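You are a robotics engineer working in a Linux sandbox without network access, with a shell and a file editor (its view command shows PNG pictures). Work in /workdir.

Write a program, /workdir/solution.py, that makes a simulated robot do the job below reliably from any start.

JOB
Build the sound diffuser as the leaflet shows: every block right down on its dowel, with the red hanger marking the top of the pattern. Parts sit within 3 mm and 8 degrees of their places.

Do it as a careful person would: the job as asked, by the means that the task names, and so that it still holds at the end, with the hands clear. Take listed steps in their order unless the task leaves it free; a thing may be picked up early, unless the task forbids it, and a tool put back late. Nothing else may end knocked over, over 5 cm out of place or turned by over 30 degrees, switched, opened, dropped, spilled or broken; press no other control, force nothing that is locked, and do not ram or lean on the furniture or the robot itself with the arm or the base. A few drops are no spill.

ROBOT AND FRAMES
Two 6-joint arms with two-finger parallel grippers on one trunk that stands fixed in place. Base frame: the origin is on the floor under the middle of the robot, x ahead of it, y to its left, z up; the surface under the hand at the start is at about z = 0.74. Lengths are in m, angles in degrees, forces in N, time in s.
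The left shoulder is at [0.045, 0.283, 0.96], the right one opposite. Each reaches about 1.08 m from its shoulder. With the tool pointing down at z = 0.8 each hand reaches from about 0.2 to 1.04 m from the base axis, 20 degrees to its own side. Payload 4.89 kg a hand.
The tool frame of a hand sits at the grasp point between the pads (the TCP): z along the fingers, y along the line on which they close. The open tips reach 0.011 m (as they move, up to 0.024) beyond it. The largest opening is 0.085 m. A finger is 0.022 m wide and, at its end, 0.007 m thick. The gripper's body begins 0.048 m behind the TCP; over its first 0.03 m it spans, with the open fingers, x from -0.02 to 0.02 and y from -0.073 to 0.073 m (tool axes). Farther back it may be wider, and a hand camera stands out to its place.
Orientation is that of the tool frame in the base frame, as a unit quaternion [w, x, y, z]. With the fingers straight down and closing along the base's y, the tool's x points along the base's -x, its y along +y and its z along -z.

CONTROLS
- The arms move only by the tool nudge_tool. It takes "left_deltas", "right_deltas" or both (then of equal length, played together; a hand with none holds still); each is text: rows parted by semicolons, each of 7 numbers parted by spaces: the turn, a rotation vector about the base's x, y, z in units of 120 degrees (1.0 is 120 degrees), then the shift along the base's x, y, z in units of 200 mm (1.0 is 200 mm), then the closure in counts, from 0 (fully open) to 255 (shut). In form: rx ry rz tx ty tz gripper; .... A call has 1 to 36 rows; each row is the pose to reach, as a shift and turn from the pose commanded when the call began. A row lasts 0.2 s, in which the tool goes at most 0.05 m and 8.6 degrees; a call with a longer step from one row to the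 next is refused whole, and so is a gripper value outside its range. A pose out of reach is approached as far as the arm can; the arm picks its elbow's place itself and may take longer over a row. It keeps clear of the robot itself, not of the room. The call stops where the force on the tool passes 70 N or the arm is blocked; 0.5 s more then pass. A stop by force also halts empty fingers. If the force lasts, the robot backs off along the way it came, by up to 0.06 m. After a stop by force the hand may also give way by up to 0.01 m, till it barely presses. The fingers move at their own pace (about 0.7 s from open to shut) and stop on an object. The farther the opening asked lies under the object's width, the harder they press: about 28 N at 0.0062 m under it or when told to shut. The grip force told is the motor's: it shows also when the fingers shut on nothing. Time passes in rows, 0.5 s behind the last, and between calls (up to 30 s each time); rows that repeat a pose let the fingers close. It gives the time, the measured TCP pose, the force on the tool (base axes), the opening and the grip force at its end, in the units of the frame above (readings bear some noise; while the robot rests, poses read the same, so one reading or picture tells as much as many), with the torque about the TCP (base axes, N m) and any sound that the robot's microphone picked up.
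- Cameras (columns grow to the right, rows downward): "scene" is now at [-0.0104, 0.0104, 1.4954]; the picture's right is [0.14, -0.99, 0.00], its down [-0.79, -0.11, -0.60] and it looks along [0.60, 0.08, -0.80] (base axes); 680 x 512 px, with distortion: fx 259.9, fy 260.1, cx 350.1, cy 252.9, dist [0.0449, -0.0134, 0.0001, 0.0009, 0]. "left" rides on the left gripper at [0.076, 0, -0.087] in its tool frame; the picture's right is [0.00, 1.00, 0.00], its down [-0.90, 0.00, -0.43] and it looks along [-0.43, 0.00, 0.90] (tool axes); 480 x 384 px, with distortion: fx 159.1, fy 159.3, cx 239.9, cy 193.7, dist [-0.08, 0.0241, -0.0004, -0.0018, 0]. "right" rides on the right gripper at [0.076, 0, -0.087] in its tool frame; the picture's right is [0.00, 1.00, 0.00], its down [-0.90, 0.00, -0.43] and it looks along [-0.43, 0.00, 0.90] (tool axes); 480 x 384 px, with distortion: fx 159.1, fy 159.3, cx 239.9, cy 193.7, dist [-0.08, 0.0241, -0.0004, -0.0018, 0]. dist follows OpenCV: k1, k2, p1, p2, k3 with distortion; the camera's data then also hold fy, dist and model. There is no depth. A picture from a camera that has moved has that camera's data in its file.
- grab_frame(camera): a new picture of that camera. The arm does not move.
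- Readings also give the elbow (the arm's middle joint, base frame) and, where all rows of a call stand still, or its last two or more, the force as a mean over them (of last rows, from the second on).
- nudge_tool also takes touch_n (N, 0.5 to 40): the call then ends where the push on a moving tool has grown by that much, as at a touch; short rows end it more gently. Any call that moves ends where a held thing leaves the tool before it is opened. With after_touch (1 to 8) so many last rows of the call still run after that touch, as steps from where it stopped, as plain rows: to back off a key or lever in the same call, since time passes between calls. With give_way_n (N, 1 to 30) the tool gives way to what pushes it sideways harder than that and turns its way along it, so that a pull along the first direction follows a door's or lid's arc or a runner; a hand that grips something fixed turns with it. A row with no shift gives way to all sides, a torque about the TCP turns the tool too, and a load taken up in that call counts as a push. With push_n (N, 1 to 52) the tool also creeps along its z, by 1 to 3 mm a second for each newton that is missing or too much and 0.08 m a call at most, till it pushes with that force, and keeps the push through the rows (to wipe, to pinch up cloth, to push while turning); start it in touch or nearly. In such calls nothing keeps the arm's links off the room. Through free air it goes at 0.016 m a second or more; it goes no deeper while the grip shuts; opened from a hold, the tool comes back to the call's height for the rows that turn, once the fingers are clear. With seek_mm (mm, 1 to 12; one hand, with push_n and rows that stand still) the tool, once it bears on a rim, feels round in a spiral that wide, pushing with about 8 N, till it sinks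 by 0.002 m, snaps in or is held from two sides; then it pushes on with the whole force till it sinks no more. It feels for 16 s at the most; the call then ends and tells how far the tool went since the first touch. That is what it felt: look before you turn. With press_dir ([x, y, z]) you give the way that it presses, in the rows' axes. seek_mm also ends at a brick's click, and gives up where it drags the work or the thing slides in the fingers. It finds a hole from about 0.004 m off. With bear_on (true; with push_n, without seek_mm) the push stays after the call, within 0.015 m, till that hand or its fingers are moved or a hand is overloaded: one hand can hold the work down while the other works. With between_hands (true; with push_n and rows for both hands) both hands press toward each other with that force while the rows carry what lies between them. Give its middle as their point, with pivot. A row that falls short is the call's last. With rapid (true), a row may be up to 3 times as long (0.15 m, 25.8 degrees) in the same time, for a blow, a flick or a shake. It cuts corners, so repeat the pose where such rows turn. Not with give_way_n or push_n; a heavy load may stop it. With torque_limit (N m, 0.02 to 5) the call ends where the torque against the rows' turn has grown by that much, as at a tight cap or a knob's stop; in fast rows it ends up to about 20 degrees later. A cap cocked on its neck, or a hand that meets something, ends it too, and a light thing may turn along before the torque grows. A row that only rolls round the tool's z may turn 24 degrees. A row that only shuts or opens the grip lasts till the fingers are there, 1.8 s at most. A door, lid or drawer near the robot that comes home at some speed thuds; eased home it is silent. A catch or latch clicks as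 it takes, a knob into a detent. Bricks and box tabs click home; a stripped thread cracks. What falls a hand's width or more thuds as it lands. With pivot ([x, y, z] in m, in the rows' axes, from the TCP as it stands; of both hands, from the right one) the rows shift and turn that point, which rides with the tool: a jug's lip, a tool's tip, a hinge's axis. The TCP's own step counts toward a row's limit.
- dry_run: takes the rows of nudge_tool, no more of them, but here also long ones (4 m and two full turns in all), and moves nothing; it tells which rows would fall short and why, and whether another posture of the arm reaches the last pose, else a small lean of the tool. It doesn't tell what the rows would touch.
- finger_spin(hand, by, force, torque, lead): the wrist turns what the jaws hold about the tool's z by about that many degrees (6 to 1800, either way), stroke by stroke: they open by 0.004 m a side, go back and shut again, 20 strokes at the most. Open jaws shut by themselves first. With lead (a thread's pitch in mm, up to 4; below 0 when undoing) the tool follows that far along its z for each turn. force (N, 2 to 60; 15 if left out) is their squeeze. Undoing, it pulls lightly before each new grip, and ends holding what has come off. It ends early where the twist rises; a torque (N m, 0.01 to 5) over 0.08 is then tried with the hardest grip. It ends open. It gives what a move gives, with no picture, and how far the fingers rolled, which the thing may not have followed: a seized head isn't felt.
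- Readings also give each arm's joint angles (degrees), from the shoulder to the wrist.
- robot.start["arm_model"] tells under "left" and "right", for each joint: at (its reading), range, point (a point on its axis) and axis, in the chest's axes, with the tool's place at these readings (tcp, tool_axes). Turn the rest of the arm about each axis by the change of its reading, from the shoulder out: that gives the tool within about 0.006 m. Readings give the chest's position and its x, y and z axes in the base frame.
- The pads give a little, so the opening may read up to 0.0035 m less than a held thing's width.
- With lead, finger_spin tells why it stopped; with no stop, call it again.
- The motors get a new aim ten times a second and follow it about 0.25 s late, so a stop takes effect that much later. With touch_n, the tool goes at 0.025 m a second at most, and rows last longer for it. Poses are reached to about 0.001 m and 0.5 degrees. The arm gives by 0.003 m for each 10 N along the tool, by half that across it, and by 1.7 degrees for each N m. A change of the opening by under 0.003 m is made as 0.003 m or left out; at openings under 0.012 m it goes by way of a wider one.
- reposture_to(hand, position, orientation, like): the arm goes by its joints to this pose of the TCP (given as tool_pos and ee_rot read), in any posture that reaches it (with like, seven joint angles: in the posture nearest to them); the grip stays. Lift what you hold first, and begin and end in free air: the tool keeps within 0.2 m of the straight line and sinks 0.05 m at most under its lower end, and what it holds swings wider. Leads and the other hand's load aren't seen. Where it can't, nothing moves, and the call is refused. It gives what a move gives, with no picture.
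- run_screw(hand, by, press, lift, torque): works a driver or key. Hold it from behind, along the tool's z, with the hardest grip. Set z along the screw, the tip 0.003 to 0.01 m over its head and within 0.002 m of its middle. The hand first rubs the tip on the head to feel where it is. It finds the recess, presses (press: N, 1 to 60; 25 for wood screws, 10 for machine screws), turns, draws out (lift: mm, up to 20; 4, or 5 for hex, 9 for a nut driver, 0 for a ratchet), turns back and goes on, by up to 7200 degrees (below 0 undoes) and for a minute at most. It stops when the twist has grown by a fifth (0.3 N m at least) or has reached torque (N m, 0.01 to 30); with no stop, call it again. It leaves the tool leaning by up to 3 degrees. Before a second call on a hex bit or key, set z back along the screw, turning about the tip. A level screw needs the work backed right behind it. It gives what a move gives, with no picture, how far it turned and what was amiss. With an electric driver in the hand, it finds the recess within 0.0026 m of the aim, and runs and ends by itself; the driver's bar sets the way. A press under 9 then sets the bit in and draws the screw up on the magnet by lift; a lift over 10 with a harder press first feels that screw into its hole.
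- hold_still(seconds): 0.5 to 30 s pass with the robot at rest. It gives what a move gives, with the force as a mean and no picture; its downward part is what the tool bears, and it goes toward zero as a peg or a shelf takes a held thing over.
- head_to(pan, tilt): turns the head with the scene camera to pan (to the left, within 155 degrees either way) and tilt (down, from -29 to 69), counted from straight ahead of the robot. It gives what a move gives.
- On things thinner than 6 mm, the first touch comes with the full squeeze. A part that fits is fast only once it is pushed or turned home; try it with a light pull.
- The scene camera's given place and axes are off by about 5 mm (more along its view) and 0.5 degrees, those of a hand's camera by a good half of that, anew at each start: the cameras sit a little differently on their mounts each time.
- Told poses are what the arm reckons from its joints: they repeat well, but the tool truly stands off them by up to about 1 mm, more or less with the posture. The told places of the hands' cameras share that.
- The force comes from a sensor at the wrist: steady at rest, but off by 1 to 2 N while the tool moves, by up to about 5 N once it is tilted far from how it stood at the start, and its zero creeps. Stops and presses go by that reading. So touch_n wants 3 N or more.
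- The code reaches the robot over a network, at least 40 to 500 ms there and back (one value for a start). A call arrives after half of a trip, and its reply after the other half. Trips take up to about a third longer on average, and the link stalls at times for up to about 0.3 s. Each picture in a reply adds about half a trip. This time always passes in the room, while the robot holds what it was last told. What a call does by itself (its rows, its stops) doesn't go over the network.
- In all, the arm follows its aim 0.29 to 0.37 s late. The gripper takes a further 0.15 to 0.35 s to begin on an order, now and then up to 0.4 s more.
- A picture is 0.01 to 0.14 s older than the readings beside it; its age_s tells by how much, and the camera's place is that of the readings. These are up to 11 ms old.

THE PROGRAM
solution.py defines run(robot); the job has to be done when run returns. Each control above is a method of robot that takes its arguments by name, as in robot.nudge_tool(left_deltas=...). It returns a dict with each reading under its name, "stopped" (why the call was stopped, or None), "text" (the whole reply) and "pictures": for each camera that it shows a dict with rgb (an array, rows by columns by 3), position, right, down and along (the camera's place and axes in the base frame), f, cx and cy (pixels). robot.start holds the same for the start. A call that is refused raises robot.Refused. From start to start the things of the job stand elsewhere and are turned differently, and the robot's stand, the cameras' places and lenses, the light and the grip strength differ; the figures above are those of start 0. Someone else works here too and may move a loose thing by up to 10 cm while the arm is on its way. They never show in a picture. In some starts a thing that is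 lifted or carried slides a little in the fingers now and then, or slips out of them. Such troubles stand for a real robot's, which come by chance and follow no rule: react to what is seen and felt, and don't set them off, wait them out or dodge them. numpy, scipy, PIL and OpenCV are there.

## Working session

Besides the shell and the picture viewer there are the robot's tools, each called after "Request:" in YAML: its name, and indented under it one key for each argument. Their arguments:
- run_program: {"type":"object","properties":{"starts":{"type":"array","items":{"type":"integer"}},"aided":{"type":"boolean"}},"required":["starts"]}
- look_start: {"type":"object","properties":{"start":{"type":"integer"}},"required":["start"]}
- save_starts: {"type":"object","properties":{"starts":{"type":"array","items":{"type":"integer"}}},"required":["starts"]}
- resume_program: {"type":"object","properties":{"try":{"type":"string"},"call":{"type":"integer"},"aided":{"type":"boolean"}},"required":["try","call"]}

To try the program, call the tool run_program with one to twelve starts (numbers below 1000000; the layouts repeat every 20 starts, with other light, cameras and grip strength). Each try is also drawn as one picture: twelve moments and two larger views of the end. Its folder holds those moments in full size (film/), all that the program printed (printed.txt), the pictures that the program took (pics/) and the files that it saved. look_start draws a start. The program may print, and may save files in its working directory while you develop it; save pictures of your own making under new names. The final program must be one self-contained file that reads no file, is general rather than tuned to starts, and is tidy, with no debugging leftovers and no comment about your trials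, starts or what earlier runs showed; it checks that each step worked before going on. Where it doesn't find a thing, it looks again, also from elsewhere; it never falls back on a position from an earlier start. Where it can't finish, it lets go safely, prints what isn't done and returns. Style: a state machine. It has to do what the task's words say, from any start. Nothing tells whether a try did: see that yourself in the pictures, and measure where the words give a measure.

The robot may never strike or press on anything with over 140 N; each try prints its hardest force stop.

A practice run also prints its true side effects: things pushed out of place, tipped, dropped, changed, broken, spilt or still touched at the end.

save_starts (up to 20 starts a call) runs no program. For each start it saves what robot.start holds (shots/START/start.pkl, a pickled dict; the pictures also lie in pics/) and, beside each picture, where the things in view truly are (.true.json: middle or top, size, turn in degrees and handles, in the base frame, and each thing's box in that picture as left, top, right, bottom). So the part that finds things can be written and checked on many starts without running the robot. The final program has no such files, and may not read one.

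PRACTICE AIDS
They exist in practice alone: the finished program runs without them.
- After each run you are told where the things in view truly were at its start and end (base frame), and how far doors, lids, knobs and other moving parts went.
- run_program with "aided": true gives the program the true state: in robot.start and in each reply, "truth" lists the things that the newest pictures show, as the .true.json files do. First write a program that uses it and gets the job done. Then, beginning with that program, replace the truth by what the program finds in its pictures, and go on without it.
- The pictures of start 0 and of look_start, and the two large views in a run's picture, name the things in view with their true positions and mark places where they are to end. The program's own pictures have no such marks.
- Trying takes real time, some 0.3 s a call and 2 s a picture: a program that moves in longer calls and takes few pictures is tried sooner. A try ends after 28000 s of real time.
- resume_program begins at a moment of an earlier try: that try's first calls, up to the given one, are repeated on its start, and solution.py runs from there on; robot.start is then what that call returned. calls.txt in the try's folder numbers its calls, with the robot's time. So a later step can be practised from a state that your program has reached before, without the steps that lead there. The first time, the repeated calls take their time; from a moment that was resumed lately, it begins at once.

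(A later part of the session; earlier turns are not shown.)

```bash
cd /workdir; cat dev/parts/3_*.py
```

```text
# ---------------------------------------------------------------------------------- finding things

MAP_CELL = 0.004
FAIR_MERIT, SURE_MERIT = 0.4, 0.6
SEAT_OFFSET, SEAT_TURN = 0.004, 5 * DEG


def evidence_for(colour):
    """What each material in a pixel says about a thing of this colour being on its ray."""
    votes = np.full(len(LABEL), -1.0, np.float32)
    votes[BLOCK_LABELS] = -0.2
    votes[LABEL["unseen"]] = 0
    votes[LABEL[colour]] = 1
    return votes


def evidence(labels, votes):
    """The mean vote over the views (the first axis of `labels`) that see each point."""
    witnesses = (labels != LABEL["unseen"]).sum(0)
    return votes[labels].sum(0) / np.maximum(witnesses, min(len(labels), 1.5))


class TableMap:
    """A grid over the table top, on which the views are laid at any height."""

    def __init__(self, table, views, boxes=()):
        self.table, self.views = table, views
        self.ranges = [view.ranges(boxes) for view in views]
        ticks = [np.arange(-half, half, MAP_CELL) for half in table.half]
        self.points = apply(table.pose, lattice(*ticks, [0])).reshape(len(ticks[0]), len(ticks[1]), 3)

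    def labels(self, height):
        return np.array([view.labels_of(self.points + height * UP, ranges)
                         for view, ranges in zip(self.views, self.ranges)])

    def match(self, parts, yaws):
        """Slides a template over the table. Its parts are (map, weight, middle, size) of rectangles.

        Returns the best score at each grid point and the template's rotation for that score.
        """
        reach = max(np.linalg.norm(np.abs(middle) + np.divide(size, 2)) for _, _, middle, size in parts)
        ticks = np.arange(-int(reach / MAP_CELL) - 1, int(reach / MAP_CELL) + 2) * MAP_CELL
        scores = []
        for yaw in yaws:
            local = lattice(ticks, ticks) @ turn(yaw * UP)[:2, :2]
            score = 0
            for layer, weight, middle, size in parts:
                cover = np.clip((np.divide(size, 2) - np.abs(local - middle)) / MAP_CELL + 0.5, 0, 1).prod(1)
                kernel = (weight * cover / cover.sum()).reshape(len(ticks), -1)
                score = score + cv2.filter2D(layer.astype(np.float32), -1, kernel,
                                             borderType=cv2.BORDER_CONSTANT)
            scores.append(score)
        return np.max(scores, 0), np.asarray(yaws)[np.argmax(scores, 0)]

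    def peaks(self, scores, yaws, least, apart):
        """The poses on the table at the local bests of a match, best first."""
        peak = (scores == ndimage.maximum_filter(scores, int(apart / MAP_CELL))) & (scores > least)
        return [pose_of(self.points[i, j], self.table.pose[:3, :3] @ turn(yaws[i, j] * UP))
                for i, j in np.argwhere(peak)[np.argsort(-scores[peak])]]


def find_table(view):
    """The green table, and points on the grey mat that lies on it; None if the view doesn't show them."""
    ticks = np.arange(0.0, 1.4, 0.005), np.arange(-0.8, 0.8, 0.005)
    points = lattice(*ticks, [TABLE_Z]).reshape(len(ticks[0]), len(ticks[1]), 3)
    pixels = view.project(points)
    shades = tint(cv2.GaussianBlur(np.maximum(view.colours(pixels), 0), (0, 0), 1.0))
    shades -= np.median(shades[view.shows(pixels)], 0)
    green = view.shows(pixels) & (shades[..., 0] < -3.8) & (shades[..., 1] > -1.2) & (shades[..., 2] > -5)
    patches, count = ndimage.label(ndimage.binary_opening(green, iterations=1))
    if not count:
        return None
    areas = np.bincount(patches.ravel())[1:]
    green = np.isin(patches, 1 + np.flatnonzero(areas > 0.08 * areas.max()))
    middle, size, yaw = cv2.minAreaRect(points[green][:, :2].astype(np.float32))
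    if min(size) < 0.35 or max(size) > 1.2:
        return None
    table = Table(pose_of((*middle, TABLE_Z), turn(yaw * DEG * UP)), np.divide(size, 2))
    grey = view.mat_colour(points[(table.inset(points) > 0.03) & ~green & (shades[..., 0] < -1)][::5])
    if grey is None:
        return None
    view.label(grey)
    on_mat = (view.labels_at(pixels) == LABEL["mat"]) & (table.inset(points) > 0.03)
    return table, points[ndimage.binary_erosion(on_mat, iterations=2)][::3]


def find_board(table, views, filled=(), boxes=()):
    """The board, by its wooden rim and red hanger; None if the views don't show it."""
    grid = TableMap(table, views)
    on_rim = grid.labels(RIM_Z)
    wood = evidence(on_rim, evidence_for("wood"))
    around = np.isin(grid.labels(0), (LABEL["mat"], LABEL["green"])).mean(0)
    parts = []
    for axis, sign in itertools.product(np.eye(2), (-1, 1)):
        size = RIM_WIDTH * axis + BOARD_SIDE * (1 - axis)
        parts += [(wood, 0.25, sign * axis * (BOARD_SIDE - RIM_WIDTH) / 2, size),
                  (wood, -0.1, sign * axis * (BOARD_SIDE / 2 + RIM_WIDTH), size),
                  (around, 0.05, sign * axis * (BOARD_SIDE / 2 + 2 * RIM_WIDTH), size)]
    hanger = lattice(*[np.linspace(-0.4, 0.4, 5)] * 2, [0]) * HANGER_SIZE + HANGER_MIDDLE
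    for pose in grid.peaks(*grid.match(parts, np.arange(0, 90, 3) * DEG), 0.35, 0.1)[:3]:
        sides = quarter_turns(pose)
        red = [np.mean([view.labels_at(view.project(apply(side, hanger))) == LABEL["red"] for view in views])
               for side in sides]
        if max(red) > 0.06 and sorted(red)[-2] < 0.3 * max(red):
            board = Board(sides[int(np.argmax(red))], filled)
            fit_pose(board, views, [*boxes, *boxes_of(board.blocks())], resting_spread(board, 0.003, 1.5 * DEG))
            return board
    return None


def find_leaflet(table, view):
    """The leaflet, by its white lower edge on the table; None if the view doesn't show it."""
    grid = TableMap(table, [view])
    labels = grid.labels(0)[0]
    paper, ground = labels == LABEL["white"], np.isin(labels, (LABEL["mat"], LABEL["green"]))
    layer, width = paper.astype(float) - ground, SHEET_SIZE[0]
    parts = [(layer, 0.5, (0, 0.012), (width, 0.016)), (layer, -0.3, (0, -0.012), (width, 0.016)),
             (layer, -0.1, (width / 2 + 0.02, 0.008), (0.03, 0.012)),
             (layer, -0.1, (-width / 2 - 0.02, 0.008), (0.03, 0.012))]
    away = heading(apply(invert(table.pose), table.pose[:3, 3] + X_AXIS)) - 90 * DEG
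    best = None
    for pose in grid.peaks(*grid.match(parts, away + np.arange(-90, 90, 2) * DEG), 0.35, 0.1)[:2]:
        leaflet = Leaflet(pose @ pose_of(rotation=turn(SHEET_LEAN * X_AXIS)))
        support, _ = fit_pose(leaflet, [view], [], [0.008, 0.003, 0.004, DEG, 0.5 * DEG, 0.7 * DEG])
        if support > 0.35 and (best is None or support > best[0]):
            best = support, leaflet


def plan_points(leaflet, shifts=np.zeros((1, 2))):
    """Dots on each tile of the leaflet's plan and, last, on its hanger; one set for each shift."""
    tiles = np.array([Board.spot(cell)[:2] for cell in Board.cells()]) / PITCH
    dots = np.vstack([tiles, [(0, GRID / 2 + 0.55)]])[:, None] + lattice(*[(-0.27, 0, 0.27)] * 2)
    flat = PLAN_MIDDLE + shifts[:, None, None] + dots * PLAN_PITCH
    return apply(leaflet.pose, np.pad(flat, ((0, 0),) * 3 + ((0, 1),)))


def read_plan(leaflet, view, boxes):
    """The colour of each cell in the leaflet's plan from above; None if it can't be read for sure."""
    points = plan_points(leaflet, lattice(*[np.arange(-0.02, 0.0201, 0.001)] * 2))
    shades = tint(np.maximum(view.colours(view.project(points)), 0))
    shades -= shades[:, :-1].mean((1, 2), keepdims=True)
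    tiles, hanger = shades[:, :-1], shades[:, -1]
    inks = tint(list(PLAN_INKS.values()))
    misfit = np.linalg.norm(tiles[..., None, :] - (inks - inks.mean(0)), axis=-1).mean(2)
    redness = (hanger[..., 0] - 1.5 * hanger[..., 1]).mean(1)
    best = np.argmin(misfit.min(2).mean(1) - 0.05 * redness)
    chosen = linear_sum_assignment(np.repeat(misfit[best], GRID, axis=1))[1] // GRID
    first, second = np.sort(misfit[best], axis=1)[:, :2].T
    if (redness[best] < 4 or (chosen != misfit[best].argmin(1)).any() or (first > 0.75 * second).any()
            or not view.sees(points[best].reshape(-1, 3), boxes).all()):
        return None
    return {cell: list(PLAN_INKS)[k] for cell, k in zip(Board.cells(), chosen)}


def overlap(block, boxes):
    """How deep the block's core reaches into the boxes."""
    core = apply(block.pose, block.body)
    return max([-box_distance(box, core).min() for box in boxes], default=-1.0)


def resting_guesses(table, views, colours, boxes):
    """Blocks that might stand or lie on the table, judged by the colours in the views."""
    grid = TableMap(table, views, boxes)
    heights = np.array([0.004, 0.012, 0.021, 0.034, 0.046, 0.070, 0.094])
    labels = [grid.labels(height) for height in heights]
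    guesses = []
    for colour in colours:
        layers = np.array([evidence(layer, evidence_for(colour)) for layer in labels])
        length = BLOCK_HEIGHT[colour]
        for height, size, tipped in ((length, (BLOCK_SIDE, BLOCK_SIDE), 0),
                                     (BLOCK_SIDE, (length, BLOCK_SIDE), 90 * DEG)):
            within = layers[heights < height]
            solid = (within.min(0) + within.mean(0)) / 2
            parts = [(solid, 1.5, (0, 0), size), (solid, -0.7, (0, 0), np.add(size, 0.016))]
            yaws = np.arange(0, 180 if tipped else 90, 7.5) * DEG
            for pose in grid.peaks(*grid.match(parts, yaws), 0.3, 0.03)[:2 * GRID]:
                guesses.append(Block(colour, pose @ pose_of(height / 2 * UP, turn(tipped * Y_AXIS))))
    return guesses


class Traces:
    """Where the views show a colour that none of the known things accounts for."""

    def __init__(self, colour, views, boxes, alike):
        """`boxes` are all the known things, `alike` those among them that may show this colour."""
        self.colour, self.views, self.boxes = colour, views, boxes
        self.ranges = [view.ranges(boxes, 2) for view in views]
        self.votes = []
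        for view, ranges in zip(views, self.ranges):
            votes = evidence_for(colour)[view.labels]
            explained = view.ranges(grown(alike, 0.002), 2) <= ranges
            self.votes.append(cv2.GaussianBlur(np.where(explained, np.minimum(votes, 0), votes), (0, 0), 1))

    def votes_at(self, points):
        """For each view, its votes for the colour being at the points; none for points out of sight."""
        for view, ranges, votes in zip(self.views, self.ranges, self.votes):
            pixels = view.project(points)
            reached = np.linalg.norm(points - view.eye, axis=-1) < view.sample(ranges, pixels) + 0.003
            yield view.sample(votes, pixels) * (reached & view.shows(pixels, 0))

    def spots(self, table, count):
        """The likeliest middles of unknown blocks, best first."""
        heights = np.arange(0.008, 0.2, 0.008)
        points = table.spots(0.008, 0, heights).reshape(len(np.arange(-table.half[0], table.half[0], 0.008)),
                                                        -1, len(heights), 3)
        votes = np.array(list(self.votes_at(points)))
        solid = ndimage.uniform_filter(votes.mean(0) + 0.5 * votes.min(0), 3) - heights
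        peak = (solid == ndimage.maximum_filter(solid, 9)) & (solid > 0.15)
        return points[peak][np.argsort(-solid[peak])[:count]]

    def guesses(self, spot, random):
        """Blocks near the spot, turned in any way, whose outlines cover most of the traces."""
        half, _, _, _, body = block_shape(self.colour)
        faces = random.choice(3, 250, p=1 / half / np.sum(1 / half))
        normals = np.eye(3)[faces] * random.choice((-1, 1), (250, 1))
        skin = half * np.where(normals, normals, random.uniform(-1, 1, (250, 3)))
        near = [box for box in self.boxes if box_distance(box, spot) < 0.08]

        def score(rotations, middles):
            points, facing = skin @ rotations.swapaxes(1, 2) + middles[:, None], normals @ rotations.swapaxes(1, 2)
            cover = sum((votes * np.maximum((unit(view.eye - points) * facing).sum(-1), 0)).mean(1)
                        for view, votes in zip(self.views, self.votes_at(points)))
            core = body[::3] @ rotations.swapaxes(1, 2) + middles[:, None]
            sunk = sum(np.maximum(-box_distance(box, core), 0).mean(1) for box in near)
            return cover / len(self.views) - 40 * sunk

        rotations = Rotation.from_quat(random.normal(size=(600, 4))).as_matrix()
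        middles = spot + random.normal(0, 0.008, (600, 3))
        scores = score(rotations, middles)
        for count, share in zip(np.geomspace(60, 6, 14).astype(int), np.geomspace(1, 0.15, 14)):
            best = np.argsort(-scores)[:count]
            parents = np.repeat(best, 240 // count)
            turns = Rotation.from_rotvec(random.normal(0, 12 * DEG * share, (len(parents), 3))).as_matrix()
            tried = turns @ rotations[parents], middles[parents] + random.normal(0, 0.006 * share, (len(parents), 3))
            tried_scores = score(*tried).reshape(count, -1)
            winners = tried_scores.argmax(1) + np.arange(count) * tried_scores.shape[1]
            better = tried_scores.max(1) > scores[best]
            rotations, middles, scores = rotations[best], middles[best], np.maximum(scores[best], tried_scores.max(1))
            rotations[better], middles[better] = tried[0][winners[better]], tried[1][winners[better]]
        blocks = [Block(self.colour, pose_of(middle, rotation)) for rotation, middle in zip(rotations, middles)]
        for block in blocks:
            if block.pose[2, 2] < 0:
                block.turn_over()
        return blocks


def block_merit(block, views, boxes, spread, search=True):
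    """Fits a block to the views and tells, from 0 to 1, how well they bear it out."""
    support, count = fit_pose(block, views, boxes, spread, search)
    match, _ = colour_match(block, views, boxes)
    return support * match * min(1.0, count / 25)


def spread_of(block, shift, turned):
    """The spread of a block: one that rests flat on the table keeps its height and its posture."""
    return resting_spread(block, shift, turned) if block.is_flat() else np.repeat([shift, turned], 3)


def settle_hole(block, view, boxes):
    """Turns the block's frame over if the view shows that the hole is at its other end."""
    for end in (1, -1):
        seen = shows_hole(block, end, view, boxes)
        if seen is not None:
            if seen == (end == 1):
                block.turn_over()
            return


def between_pads(grip):
    """The nearest pose in the tool's frame at which a block lies flat between the pads."""
    across = grip[:3, np.abs(grip[1, :2]).argmax()]
    across = across * np.sign(across[1])
    change = unit(np.cross(across, Y_AXIS)) * np.arccos(min(across[1], 1.0))
    return pose_of(grip[:3, 3] * (1, 0, 1), turn(change) @ grip[:3, :3])


def off_seat(board, cell, views, boxes):
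    """The block of a filled cell if the views show it clearly raised or turned, else None."""
    colour, boxes = board.filled[cell], boxes + board.without(cell).boxes()
    seat, spread = board.seat(cell, colour), np.repeat([0.001, 0.7 * DEG], 3)
    seated = block_merit(Block(colour, seat), views, boxes, spread, search=False)
    if seated > SURE_MERIT:
        return None
    guesses = [Block(colour, shifted(spun(seat, yaw * DEG), lift * UP))
               for yaw, lift in itertools.product(range(0, 90, 15), (0, DOWEL_Z - FLOOR_Z))]
    merits = [block_merit(block, views, boxes, spread * [1, 1, 3, 1, 1, 6]) for block in guesses]
    best = guesses[int(np.argmax(merits))]
    clear = max(merits) > max(SURE_MERIT, seated + 0.2)
    return best if clear and not is_seated(board, cell, best) else None


def is_seated(board, cell, block):
    offset, turned = board.misfit(cell, block)
    return offset < SEAT_OFFSET and turned < SEAT_TURN


def is_framed(block, views):
    """Whether the views show all of the block with room around it: one if it stands, else two."""
    corners = apply(block.pose, lattice(*[(-1, 1)] * 3) * (block.half + 0.008))
    return sum(view.sees(corners).all() for view in views) >= (1 if block.is_flat() and block.is_upright() else 2)


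def confirm_blocks(guesses, views, wanted, boxes, least_merit):
    """Those guesses that the views bear out best, up to `wanted[colour]` of each colour."""
    def merit(block, shift, turned):
        handicap = 0 if block.is_flat() else 0.1
        return block_merit(block, views, boxes, spread_of(block, shift, turned)) - handicap

    merits = {block: merit(block, 0.003, 6 * DEG) for block in guesses if overlap(block, boxes) < 0.003}
    found = []
    while merits:
        best = max(merits, key=merits.get)
        if merits.pop(best) < least_merit:
            break
        if sum(block.colour == best.colour for block in found) == wanted[best.colour]:
            continue
        if is_framed(best, views):
            found.append(best)
        boxes = boxes + best.boxes()
        for block in list(merits):
            if overlap(block, best.boxes()) > 0:
                del merits[block]
            elif any(hidden(view.eye, apply(block.pose, block.body), best.boxes()).any() for view in views):
                merits[block] = merit(block, 0.002, 4 * DEG)
    return found
```

```bash
cd /workdir; cat dev/parts/4_*.py
```

```text
# ----------------------------------------------------------------------------------------- the arm

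SHOULDER = np.array([0.06, -0.42, 0.96])  # where the first two axes of the right arm cross
UPPER_ARM, FOREARM, WRIST_OFFSET, WRIST_LINK, HAND_LENGTH = 0.425, 0.392, 0.134, 0.100, 0.242
LIMB_RADIUS = 0.042
ROLL_LIMIT = 168 * DEG
FULL_GAP, EMPTY_GAP, SQUEEZE_GAP = 0.0853, 0.020, 0.015
LEFT_REST, RIGHT_REST = (0.30, 0.52, 1.12), (0.45, -0.30, 1.10)
ROW_SHIFT, ROW_TURN, MAX_ROWS = 0.04, 8 * DEG, 36


def finger_reach(gap):
    """How far the finger tips stand beyond the TCP; the fingers swing on links."""
    return np.sqrt(0.05715 ** 2 - (gap / 2 - 0.005) ** 2) - 0.0321


def finger_boxes(gap):
    """The fingers, their links and the palm, in the tool's frame."""
    inner, tip = gap / 2, finger_reach(gap)
    joint = pose_of((0, inner + 0.026, tip - 0.051), turn(np.arcsin((0.036 - inner) / 0.048) * X_AXIS))
    finger = [box_between((-0.011, inner, tip - 0.007), (0.011, inner + 0.007, tip)),
              box_between((-0.011, inner, tip - 0.042), (0.011, inner + 0.0135, tip - 0.007)),
              box_between((-0.016, inner, tip - 0.058), (0.016, inner + 0.028, tip - 0.042)),
              box_between((-0.020, 0.015, -0.095), (0.020, inner + 0.026, tip - 0.058)),
              box_between((-0.016, 0.030, -0.095), (0.016, 0.064, tip - 0.09)),
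              *moved(joint, [box_between((-0.016, -0.007, -0.055), (0.016, 0.007, 0.007), 0.005)])]
    palm = box_between((-0.02, -0.03, -0.1), (0.02, 0.03, -0.048))
    return [palm, *finger, *moved(spun(np.eye(4), np.pi), finger)]


def hand_boxes(gap):
    """The whole hand, with its camera, in the tool's frame."""
    return finger_boxes(gap) + [box_between((-0.055, -0.022, -0.125), (0.097, 0.022, -0.080)),
                                box_between((-0.041, -0.041, -0.305), (0.041, 0.041, -0.080), 0.02)]


def limb(start, end):
    """The arm's casing between two points that differ along one axis."""
    return box_between(np.subtract(start, LIMB_RADIUS), np.add(end, LIMB_RADIUS), LIMB_RADIUS)


def wrist_frame(point, along):
    """The frame at the wrist's centre: x along the wrist's link, y across the plane of the arm."""
    wrist = point - HAND_LENGTH * along
    pan = heading(wrist - SHOULDER) - np.arcsin(min(1.0, WRIST_OFFSET / np.hypot(*(wrist - SHOULDER)[:2])))
    across = np.array([-np.sin(pan), np.cos(pan), 0])
    normal = unit(along - (along @ across) * across)
    link = np.array([-normal[2] * across[1], normal[2] * across[0], normal[0] * across[1] - normal[1] * across[0]])
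    return pose_of(wrist, np.column_stack([link, across, -normal]))


def tool_pose(point, along, roll):
    """The tool's pose at a point, pointing along a direction, with the last joint at `roll`."""
    side = turn(roll * along) @ -wrist_frame(point, along)[:3, 0]
    return pose_of(point, np.column_stack([side, turn(90 * DEG * along) @ side, along]))


def roll_of(tool):
    link = wrist_frame(tool[:3, 3], tool[:3, 2])[:3, 0]
    return np.arctan2(link @ tool[:3, 1], -link @ tool[:3, 0])


def lean_of(tool):
    return np.arccos(np.clip(-tool[2, 2], -1, 1))


def arm_boxes(tool):
    """The wrist and the forearm with the tool at this pose; None if the arm can't take the pose."""
    wrist = wrist_frame(tool[:3, 3], tool[:3, 2])
    across = wrist[:3, 1]
    end = apply(wrist, (-WRIST_LINK, -WRIST_OFFSET, 0))
    span = np.linalg.norm(end - SHOULDER)
    if (not 0.2 < span < UPPER_ARM + FOREARM - 0.007 or abs(roll_of(tool)) > ROLL_LIMIT
            or abs(tool[:3, 2] @ across) > np.sin(60 * DEG)):
        return None
    bend = np.arccos((span ** 2 + FOREARM ** 2 - UPPER_ARM ** 2) / (2 * span * FOREARM))
    forward = turn(bend * across) @ (end - SHOULDER) / span
    forearm = pose_of(end, np.column_stack([forward, across, turn(-90 * DEG * across) @ forward]))
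    casings = [limb((-WRIST_LINK - 0.02, 0, 0), (0, 0, 0)),
               limb((-WRIST_LINK, -WRIST_OFFSET - 0.02, 0), (-WRIST_LINK, 0, 0))]
    return moved(wrist, casings) + moved(forearm, [limb((-FOREARM, 0, 0), (0, 0, 0))])


def glide(start, end, shift=ROW_SHIFT, turned=ROW_TURN):
    """Poses in even steps after `start` up to `end`, turning the way that the last joint allows."""
    first, last = (np.r_[pose[:3, 3], pose[:3, 2], roll_of(pose)] for pose in (start, end))
    count = max(1, int(np.ceil(max(distance(start, end) / shift, angle(start, end) / turned))))
    while True:
        poses = [tool_pose(row[:3], unit(row[3:6]), row[6]) for row in np.linspace(first, last, count + 1)]
        if max(map(angle, poses, poses[1:])) <= turned:
            return poses[1:]
        count += 1 + count // 8


def room_for(tools, parts, boxes):
    """The least clearance of the arm, with these parts on its tool, at any of the poses."""
    movers = []
    for tool in tools:
        arm = arm_boxes(tool)
        if arm is None:
            return -1.0
        movers += arm + moved(tool, parts)
    return clearance(movers, boxes)


class Slipped(Exception):
    """What the hand held has left the fingers."""


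class Arm:
    """Sends the right arm along poses and keeps its latest readings."""

    def __init__(self, robot):
        self.robot, self.reply = robot, robot.start
        self.asked_gap, self.loaded = self.gap, False

    @property
    def pose(self):
        w, x, y, z = self.reply["right_ee_rot"]
        return pose_of(self.reply["right_tool_pos"], Rotation.from_quat([x, y, z, w]).as_matrix())

    @property
    def gap(self):
        return self.reply["right_finger_gap"]

    def holds_flat(self):
        return abs(self.gap - BLOCK_SIDE) < 0.002

    @staticmethod
    def rows(start, poses, gap):
        closure = round(255 * max(0.0, 1 - gap / FULL_GAP))
        rows = [np.r_[turn_vector(pose[:3, :3] @ start[:3, :3].T) / (120 * DEG), (pose - start)[:3, 3] / 0.2]
                for pose in poses]
        return "; ".join(" ".join(f"{value:.5f}" for value in row) + f" {closure}" for row in rows)

    def follow(self, poses, **options):
        """Goes through the poses, a row for each. Tells whether it got through without a stop."""
        start = self.pose
        while poses:
            count = 1
            while count < min(len(poses), MAX_ROWS) and angle(start, poses[count]) < 160 * DEG:
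                count += 1
            self.reply = self.robot.nudge_tool(right_deltas=self.rows(start, poses[:count], self.asked_gap),
                                               **options)
            if self.loaded and self.gap < EMPTY_GAP:
                self.loaded = False
                raise Slipped
            if self.reply["stopped"]:
                return False
            start, poses = poses[count - 1], poses[count:]
        return True

    def go_by(self, corners, shift=ROW_SHIFT):
        """Goes from corner to corner, with a pause at each so that none is cut, and comes to rest."""
        poses = []
        for start, end in zip([self.pose, *corners], corners):
            if distance(start, end) > 0.0003 or angle(start, end) > 0.1 * DEG:
                poses += glide(start, end, shift) + [end]
        return self.follow(poses + corners[-1:]) and distance(self.pose, corners[-1]) < 0.005

    def lower_to(self, goal, levels=()):
        """Goes down to the goal until it touches, creeping past the heights at which it might."""
        z = self.pose[2, 3]
        poses = [at_height(goal, z)] * 2
        while z > goal[2, 3]:
            free = min([z - level - 0.003 for level in levels if z > level - 0.002], default=1.0)
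            z = max(z - np.clip(free, 0.0017, 0.02), goal[2, 3])
            poses.append(at_height(goal, z))
        return self.follow(poses, touch_n=5)

    def press(self, depth):
        """Creeps straight down by up to this depth, until it pushes firmly."""
        self.follow([shifted(self.pose, -way * UP) for way in np.arange(0.002, depth, 0.002)], touch_n=15)

    def seek(self, width_mm):
        """Feels round for a hole below the held block, and presses it in."""
        self.follow([self.pose] * 2, push_n=12, seek_mm=width_mm, press_dir=[0, 0, -1])

    def set_gap(self, gap):
        self.asked_gap, self.loaded = gap, False
        self.follow([self.pose])

    def squeeze(self):
        """Shuts the fingers, and tells whether there is something between them."""
        self.set_gap(SQUEEZE_GAP)
        self.loaded = self.gap > EMPTY_GAP
        return self.loaded

    def rest_left(self):
        """Takes the left hand up and aside. Tells whether it got there."""
        start = pose_of(self.reply["left_tool_pos"])
        corners = [start, at_height(start, max(start[2, 3], LEFT_REST[2])), pose_of(LEFT_REST)]
        poses = [pose_of(point) for a, b in zip(corners, corners[1:])
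                 for point in np.linspace(a[:3, 3], b[:3, 3], 2 + int(distance(a, b) / ROW_SHIFT))[1:]]
        self.reply = self.robot.nudge_tool(left_deltas=self.rows(start, poses[:MAX_ROWS], FULL_GAP))
        return np.linalg.norm(np.subtract(self.reply["left_tool_pos"], LEFT_REST)) < 0.03
```

```bash
cd /workdir; cat dev/parts/5_*.py
```

```text
# ---------------------------------------------------------------------------------------- planning

TRANSIT_ROOM, CLOSE_ROOM, LEAST_ROOM = 0.013, 0.0025, 0.0005
CEILING_Z = TABLE_Z + FLOOR_Z + max(BLOCK_HEIGHT.values())  # no block stands higher
OPEN_GAPS, RELEASE_ROOM = (0.064, 0.055, 0.048), 0.011
BITE = 0.008  # from the finger tips to the middle of where they hold
SEAT_LEAN, TABLE_LEAN = 31 * DEG, 61 * DEG

# A block, its pose in the tool's frame, the opening to take it with, and its cell (None: the table).
Job = namedtuple("Job", "block grip gap cell")


class World:
    """What the robot knows of the work place."""

    def __init__(self):
        self.table = self.walls = self.mat = self.leaflet = self.board = self.plan = None
        self.board_found = False
        self.loose = []
        self.held = None
        self.written_off = Counter()
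        self.failed_grasps = []

    def missing(self):
        """How many blocks of each colour are not accounted for."""
        blocks = [*self.board.blocks(), *self.loose, *filter(None, [self.held])]
        return (Counter(dict.fromkeys(BLOCK_HEIGHT, GRID)) - Counter(block.colour for block in blocks)
                - self.written_off)

    def is_known(self):
        return self.board_found and not self.missing()

    def things(self):
        return [self.leaflet, *([self.board] if self.board_found else []), *self.loose]

    def strays(self):
        """The loose blocks that lie on the board or against it."""
        return [block for block in self.loose if clearance(block.boxes(), self.board.boxes()) < 0.002]

    def open_cells(self, colour):
        return [cell for cell in Board.cells() if self.plan[cell] == colour and cell not in self.board.filled]

    def ceiling(self):
        """The space that an unknown block may take up, on the table or on top of the board."""
        pile = max([DOWEL_Z] + [FLOOR_Z + BLOCK_HEIGHT[colour] for colour in self.board.filled.values()])
        over_board = [box_between((-0.11, -0.11, 0), (0.11, 0.11, pile + BLOCK_HEIGHT[colour]))
                      for colour in self.missing()]
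        return self.table.slab(0, CEILING_Z - TABLE_Z) + moved(self.board.pose, over_board)

    def obstacles(self, without=None):
        left_hand = box_between(np.add(LEFT_REST, (-0.15, -0.08, -0.03)), np.add(LEFT_REST, (0.08, 0.2, 0.4)))
        boxes = [left_hand, *grown(self.leaflet.boxes(), 0.002), *self.board.dowels(),
                 *boxes_of([self.table, self.walls, self.board, *self.loose], without)]
        return boxes if self.is_known() else boxes + self.ceiling()

    def find_blocks(self, views, random):
        """Adds the missing blocks that the views show. Returns a spot where another may be, or None."""
        few = self.missing().total() <= 3
        resting = resting_guesses(self.table, views, self.missing(), boxes_of(self.things()))
        self.loose += confirm_blocks(resting, views, self.missing(), boxes_of(self.things()),
                                     SURE_MERIT if few else FAIR_MERIT)
        if not few:
            return None
        guesses, clues = [block for block in resting if block not in self.loose], []
        for colour in self.missing():
            alike = [block for block in self.loose + self.board.blocks() if block.colour == colour]
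            traces = Traces(colour, views, boxes_of([self.table, self.walls, *self.things()]),
                            boxes_of([self.walls, self.leaflet, *alike]))
            for spot in traces.spots(self.table, 2):
                clues.append(spot)
                guesses += traces.guesses(spot, random) if len(views) > 1 else []
        self.loose += confirm_blocks(guesses, views, self.missing(), boxes_of(self.things()),
                                     SURE_MERIT if len(views) < 3 else FAIR_MERIT)
        return next((spot for spot in clues
                     if all(box_distance(box, spot) > 0.01 for box in boxes_of(self.loose))), None)


def raised(tool, z):
    """The pose straight over this one at the height z, or as near to it as the arm reaches."""
    for height in np.arange(z, tool[2, 3], -0.01):
        if arm_boxes(at_height(tool, height)):
            return at_height(tool, height)
    return tool


def route(start, goal, parts, boxes):
    """The corners of the lowest clear way: up, across and down; None if there is none."""
    if room_for([goal], parts, boxes) < TRANSIT_ROOM:
        return None
    inward = (start[:3, 3] + goal[:3, 3] + RIGHT_REST) / 3 * (1, 1, 0) + TABLE_Z * UP
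    detours = [[], [tool_pose(inward, -UP, (roll_of(start) + roll_of(goal)) / 2)]]
    detours += [[shifted(pose, 0.12 * turn(bearing * DEG * UP)[:, 0])]
                for bearing in (180, 225, 135) for pose in (start, goal)]
    for detour in detours:
        for z in np.arange(min(start[2, 3], goal[2, 3]), 1.12, 0.02 if detour else 0.01):
            corners = [raised(pose, z) for pose in (start, *detour, goal)] + [goal]
            if room_for(corners, parts, boxes) >= TRANSIT_ROOM and all(
                    room_for(glide(a, b, 0.015), parts, boxes) >= TRANSIT_ROOM for a, b in zip(corners, corners[1:])):
                return corners
    return None


def hover_over(tool, parts, boxes):
    """The lowest pose straight over this one from which the hand may travel; None if there is none."""
    for rise in np.arange(0.01, 0.25, 0.003):
        if room_for([shifted(tool, rise * UP)], parts, boxes) > TRANSIT_ROOM + 0.001:
            return shifted(tool, rise * UP)
    return None


def shaft_over(tool, rise):
    """Poses on the vertical way down to this one."""
    return [shifted(tool, height * UP) for height in np.linspace(0, rise, 2 + int(rise / 0.025))]


@lru_cache(maxsize=None)
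def grips(colour, awkward):
    """The ways to hold a block, each as a cost and the block's pose in the tool's frame.

    The plain ways take it well in by two sides; the awkward ones by two corners, or just at an edge.
    """
    top = BLOCK_HEIGHT[colour] / 2
    depth = min(0.020, top + 0.0005)
    found = []
    for yaw, tilt in itertools.product(range(0, 360, 15), np.arange(-180, 180, 7.5) * DEG):
        rotation = turn(yaw * DEG * UP) @ turn((np.pi + tilt) * Y_AXIS)
        along, steep, flat = rotation[:, 2], abs(np.cos(tilt)), abs(np.sin(tilt))
        end = -np.sign(along[2]) * UP
        near_end = (top - depth + BITE * steep + 0.011 * flat) * end
        edge = top * end - BLOCK_SIDE / 2 * unit(along * (1, 1, 0))
        at_edge = min(steep, flat) > 0.35 and yaw % 90 == 0
        for cost, bite, suits in ((0, near_end / 3, flat > 0.45), (0, near_end, steep > 0.55),
                                  (0.2, edge + 0.013 * along, at_edge), (0.4, edge + 0.007 * along, at_edge)):
            cost += 0.8 * abs(np.sin(2 * yaw * DEG))
            if suits and (cost > 0.01) == awkward:
                tool = pose_of(bite - (finger_reach(BLOCK_SIDE) - BITE) * along, rotation)
                found.append((cost, invert(tool)))
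    return found


def opening_for(world, block, grip):
    """The best opening with which the hand gets down to this grip, and the room that it then has."""
    tool, boxes = block.pose @ invert(grip), world.obstacles(without=block)
    shaft = shaft_over(tool, max(CEILING_Z + 0.05 - tool[2, 3], 0.05))
    best = None, LEAST_ROOM
    if room_for(shaft, hand_boxes(BLOCK_SIDE), boxes) < LEAST_ROOM:
        return best
    for gap in OPEN_GAPS:
        room = min(room_for(shaft, hand_boxes(gap), boxes + block.boxes()), 0.01)
        if room > best[1]:
            best = gap, room
    return best


def placement(world, block, grip, goals, lean_limit, near):
    """The best pose of the tool that puts a block, held like this, at one of the goals; or None."""
    width = 2 * np.abs(grip[1, :3]) @ block.half
    boxes, parts = world.obstacles(without=block), hand_boxes(width) + finger_boxes(width + RELEASE_ROOM)
    tools = [tool for tool in (goal @ invert(grip) for goal in goals) if lean_of(tool) < lean_limit]
    for tool in sorted(tools, key=lambda tool: distance(tool, near) + 0.05 * abs(roll_of(tool) - roll_of(near))):
        if room_for(shaft_over(tool, CEILING_Z + 0.02 - TABLE_Z), parts, boxes) > 0.001:
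            return tool
    return None


def table_goals(world, block, upright):
    """Poses for a block, standing or lying, at the roomiest spots of the table within easy reach."""
    spots = world.table.spots(0.02, 0, [0])
    room = np.min([box_distance(box, spots + 0.015 * UP) for box in boxes_of(world.things(), block)], 0)
    room = np.minimum(np.minimum(room, world.table.inset(spots) - 0.03), 0.12)
    merit = room - 0.5 * np.maximum(np.linalg.norm((spots - SHOULDER)[:, :2], axis=1) - 0.78, 0)
    merit -= 0.05 * np.linalg.norm(spots - block.pose[:3, 3], axis=1)
    postures = [np.eye(3)] if upright else [turn(sign * 90 * DEG * axis) for axis in (X_AXIS, Y_AXIS) for sign in (-1, 1)]
    height, goals = (BLOCK_HEIGHT[block.colour] if upright else BLOCK_SIDE), []
    for _ in range(2):
        spot = spots[merit.argmax()]
        merit[np.linalg.norm(spots - spot, axis=1) < 0.06] = -1
        for yaw, posture in itertools.product(np.arange(0, 360, 30) * DEG, postures):
            goal = pose_of(spot + height / 2 * UP, turn(yaw * UP) @ posture)
            if clearance([Box(goal, block.half)], boxes_of(world.things(), block)) > 0.012:
                goals.append(goal)
    return goals


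def best_job(world, blocks, cell, goals_for, awkward=False):
    """The easiest way to take one of the blocks to one of its goals; None if there is no way."""
    lean_limit, options = SEAT_LEAN if cell else TABLE_LEAN, []
    for block in blocks:
        goals = goals_for(block)
        verticals = np.array([goal[2, :3] for goal in goals]).reshape(-1, 3)
        for cost, grip in grips(block.colour, awkward):
            tool = block.pose @ invert(grip)
            goal_lean = np.arccos(np.clip(np.max(-verticals @ grip[2, :3], initial=-1), -1, 1))
            if lean_of(tool) < TABLE_LEAN and goal_lean < lean_limit and abs(tool[2, 1]) < 0.75:
                failures = sum(distance(tool, other) < 0.02 and angle(tool, other) < 10 * DEG
                               for other in world.failed_grasps)
                cost += np.hypot(lean_of(tool), goal_lean) + 0.02 * abs(roll_of(tool)) + 0.15 * failures
                options.append((cost, block, grip, tool, goals))
    best, least = None, np.inf
    for cost, block, grip, tool, goals in sorted(options, key=lambda option: option[0]):
        if cost >= least:
            break
        gap, room = opening_for(world, block, grip)
        cost += 25 * (0.01 - room) + 200 * max(CLOSE_ROOM - room, 0)
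        if (room > (LEAST_ROOM if awkward else CLOSE_ROOM) and cost < least
                and placement(world, block, grip, goals, lean_limit, tool) is not None
                and hover_over(tool, hand_boxes(gap), world.obstacles() + world.ceiling()) is not None):
            best, least = Job(block, grip, gap, cell), cost
    return best


def next_job(world, colour):
    """Clears the board of strays; then seats a block of this colour or, failing that, makes way for one."""
    def stand(block):
        return table_goals(world, block, upright=True)

    def lay(block):
        return table_goals(world, block, upright=False)

    def seat(cell):
        return lambda block: quarter_turns(world.board.seat(cell, colour)) if block.is_upright() else []

    strays, blocks = world.strays(), [block for block in world.loose if block.colour == colour]
    hindrances = [other for other in world.loose if other not in blocks
                  and min(distance(other.pose, block.pose) for block in blocks) < 0.11]
    choices = [(strays, None, goals, awkward) for awkward in (False, True) for goals in (stand, lay)]
    choices += [(blocks, cell, seat(cell)) for cell in world.open_cells(colour)]
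    choices += [(blocks, None, stand), (blocks, None, lay), (hindrances, None, stand),
                (blocks, None, stand, True), (blocks, None, lay, True)]
    return next(filter(None, (best_job(world, *choice) for choice in choices)), None)


def viewpoints(world, view, tool, points, normals, weights, near, random):
    """Poses of the tool from which its camera shows most of the points well, best first.

    `view` was taken with the tool at `tool`; a point is shown in full from within `near`, face on.
    """
    def merit(pose, boxes):
        other = view.moved_by(pose @ invert(tool))
        sight, pixels = other.eye - points, other.project(points)
        quality = np.clip((sight * normals).sum(1) * near / (sight ** 2).sum(1), 0, 1)
        free = other.shows(pixels, 30) & (other.labels_at(pixels) != LABEL["unseen"])
        return (weights * quality)[free & ~hidden(other.eye, points, boxes)].sum() * (1 - 0.1 * lean_of(pose))

    poses = []
    for target in random.choice(points, 700, p=weights / weights.sum()):
        point = np.r_[target[:2] + random.normal(0, 0.13, 2), random.uniform(CEILING_Z + 0.04, 1.1)]
        pose = tool_pose(point, unit(np.r_[random.normal(0, 0.3, 2), -1]), random.uniform(-0.9, 0.9) * ROLL_LIMIT)
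        if arm_boxes(pose):
            poses.append(pose)
    poses = sorted(poses, key=lambda pose: -merit(pose, []))[:80]
    return sorted(poses, key=lambda pose: -merit(pose, boxes_of(world.things())))
```

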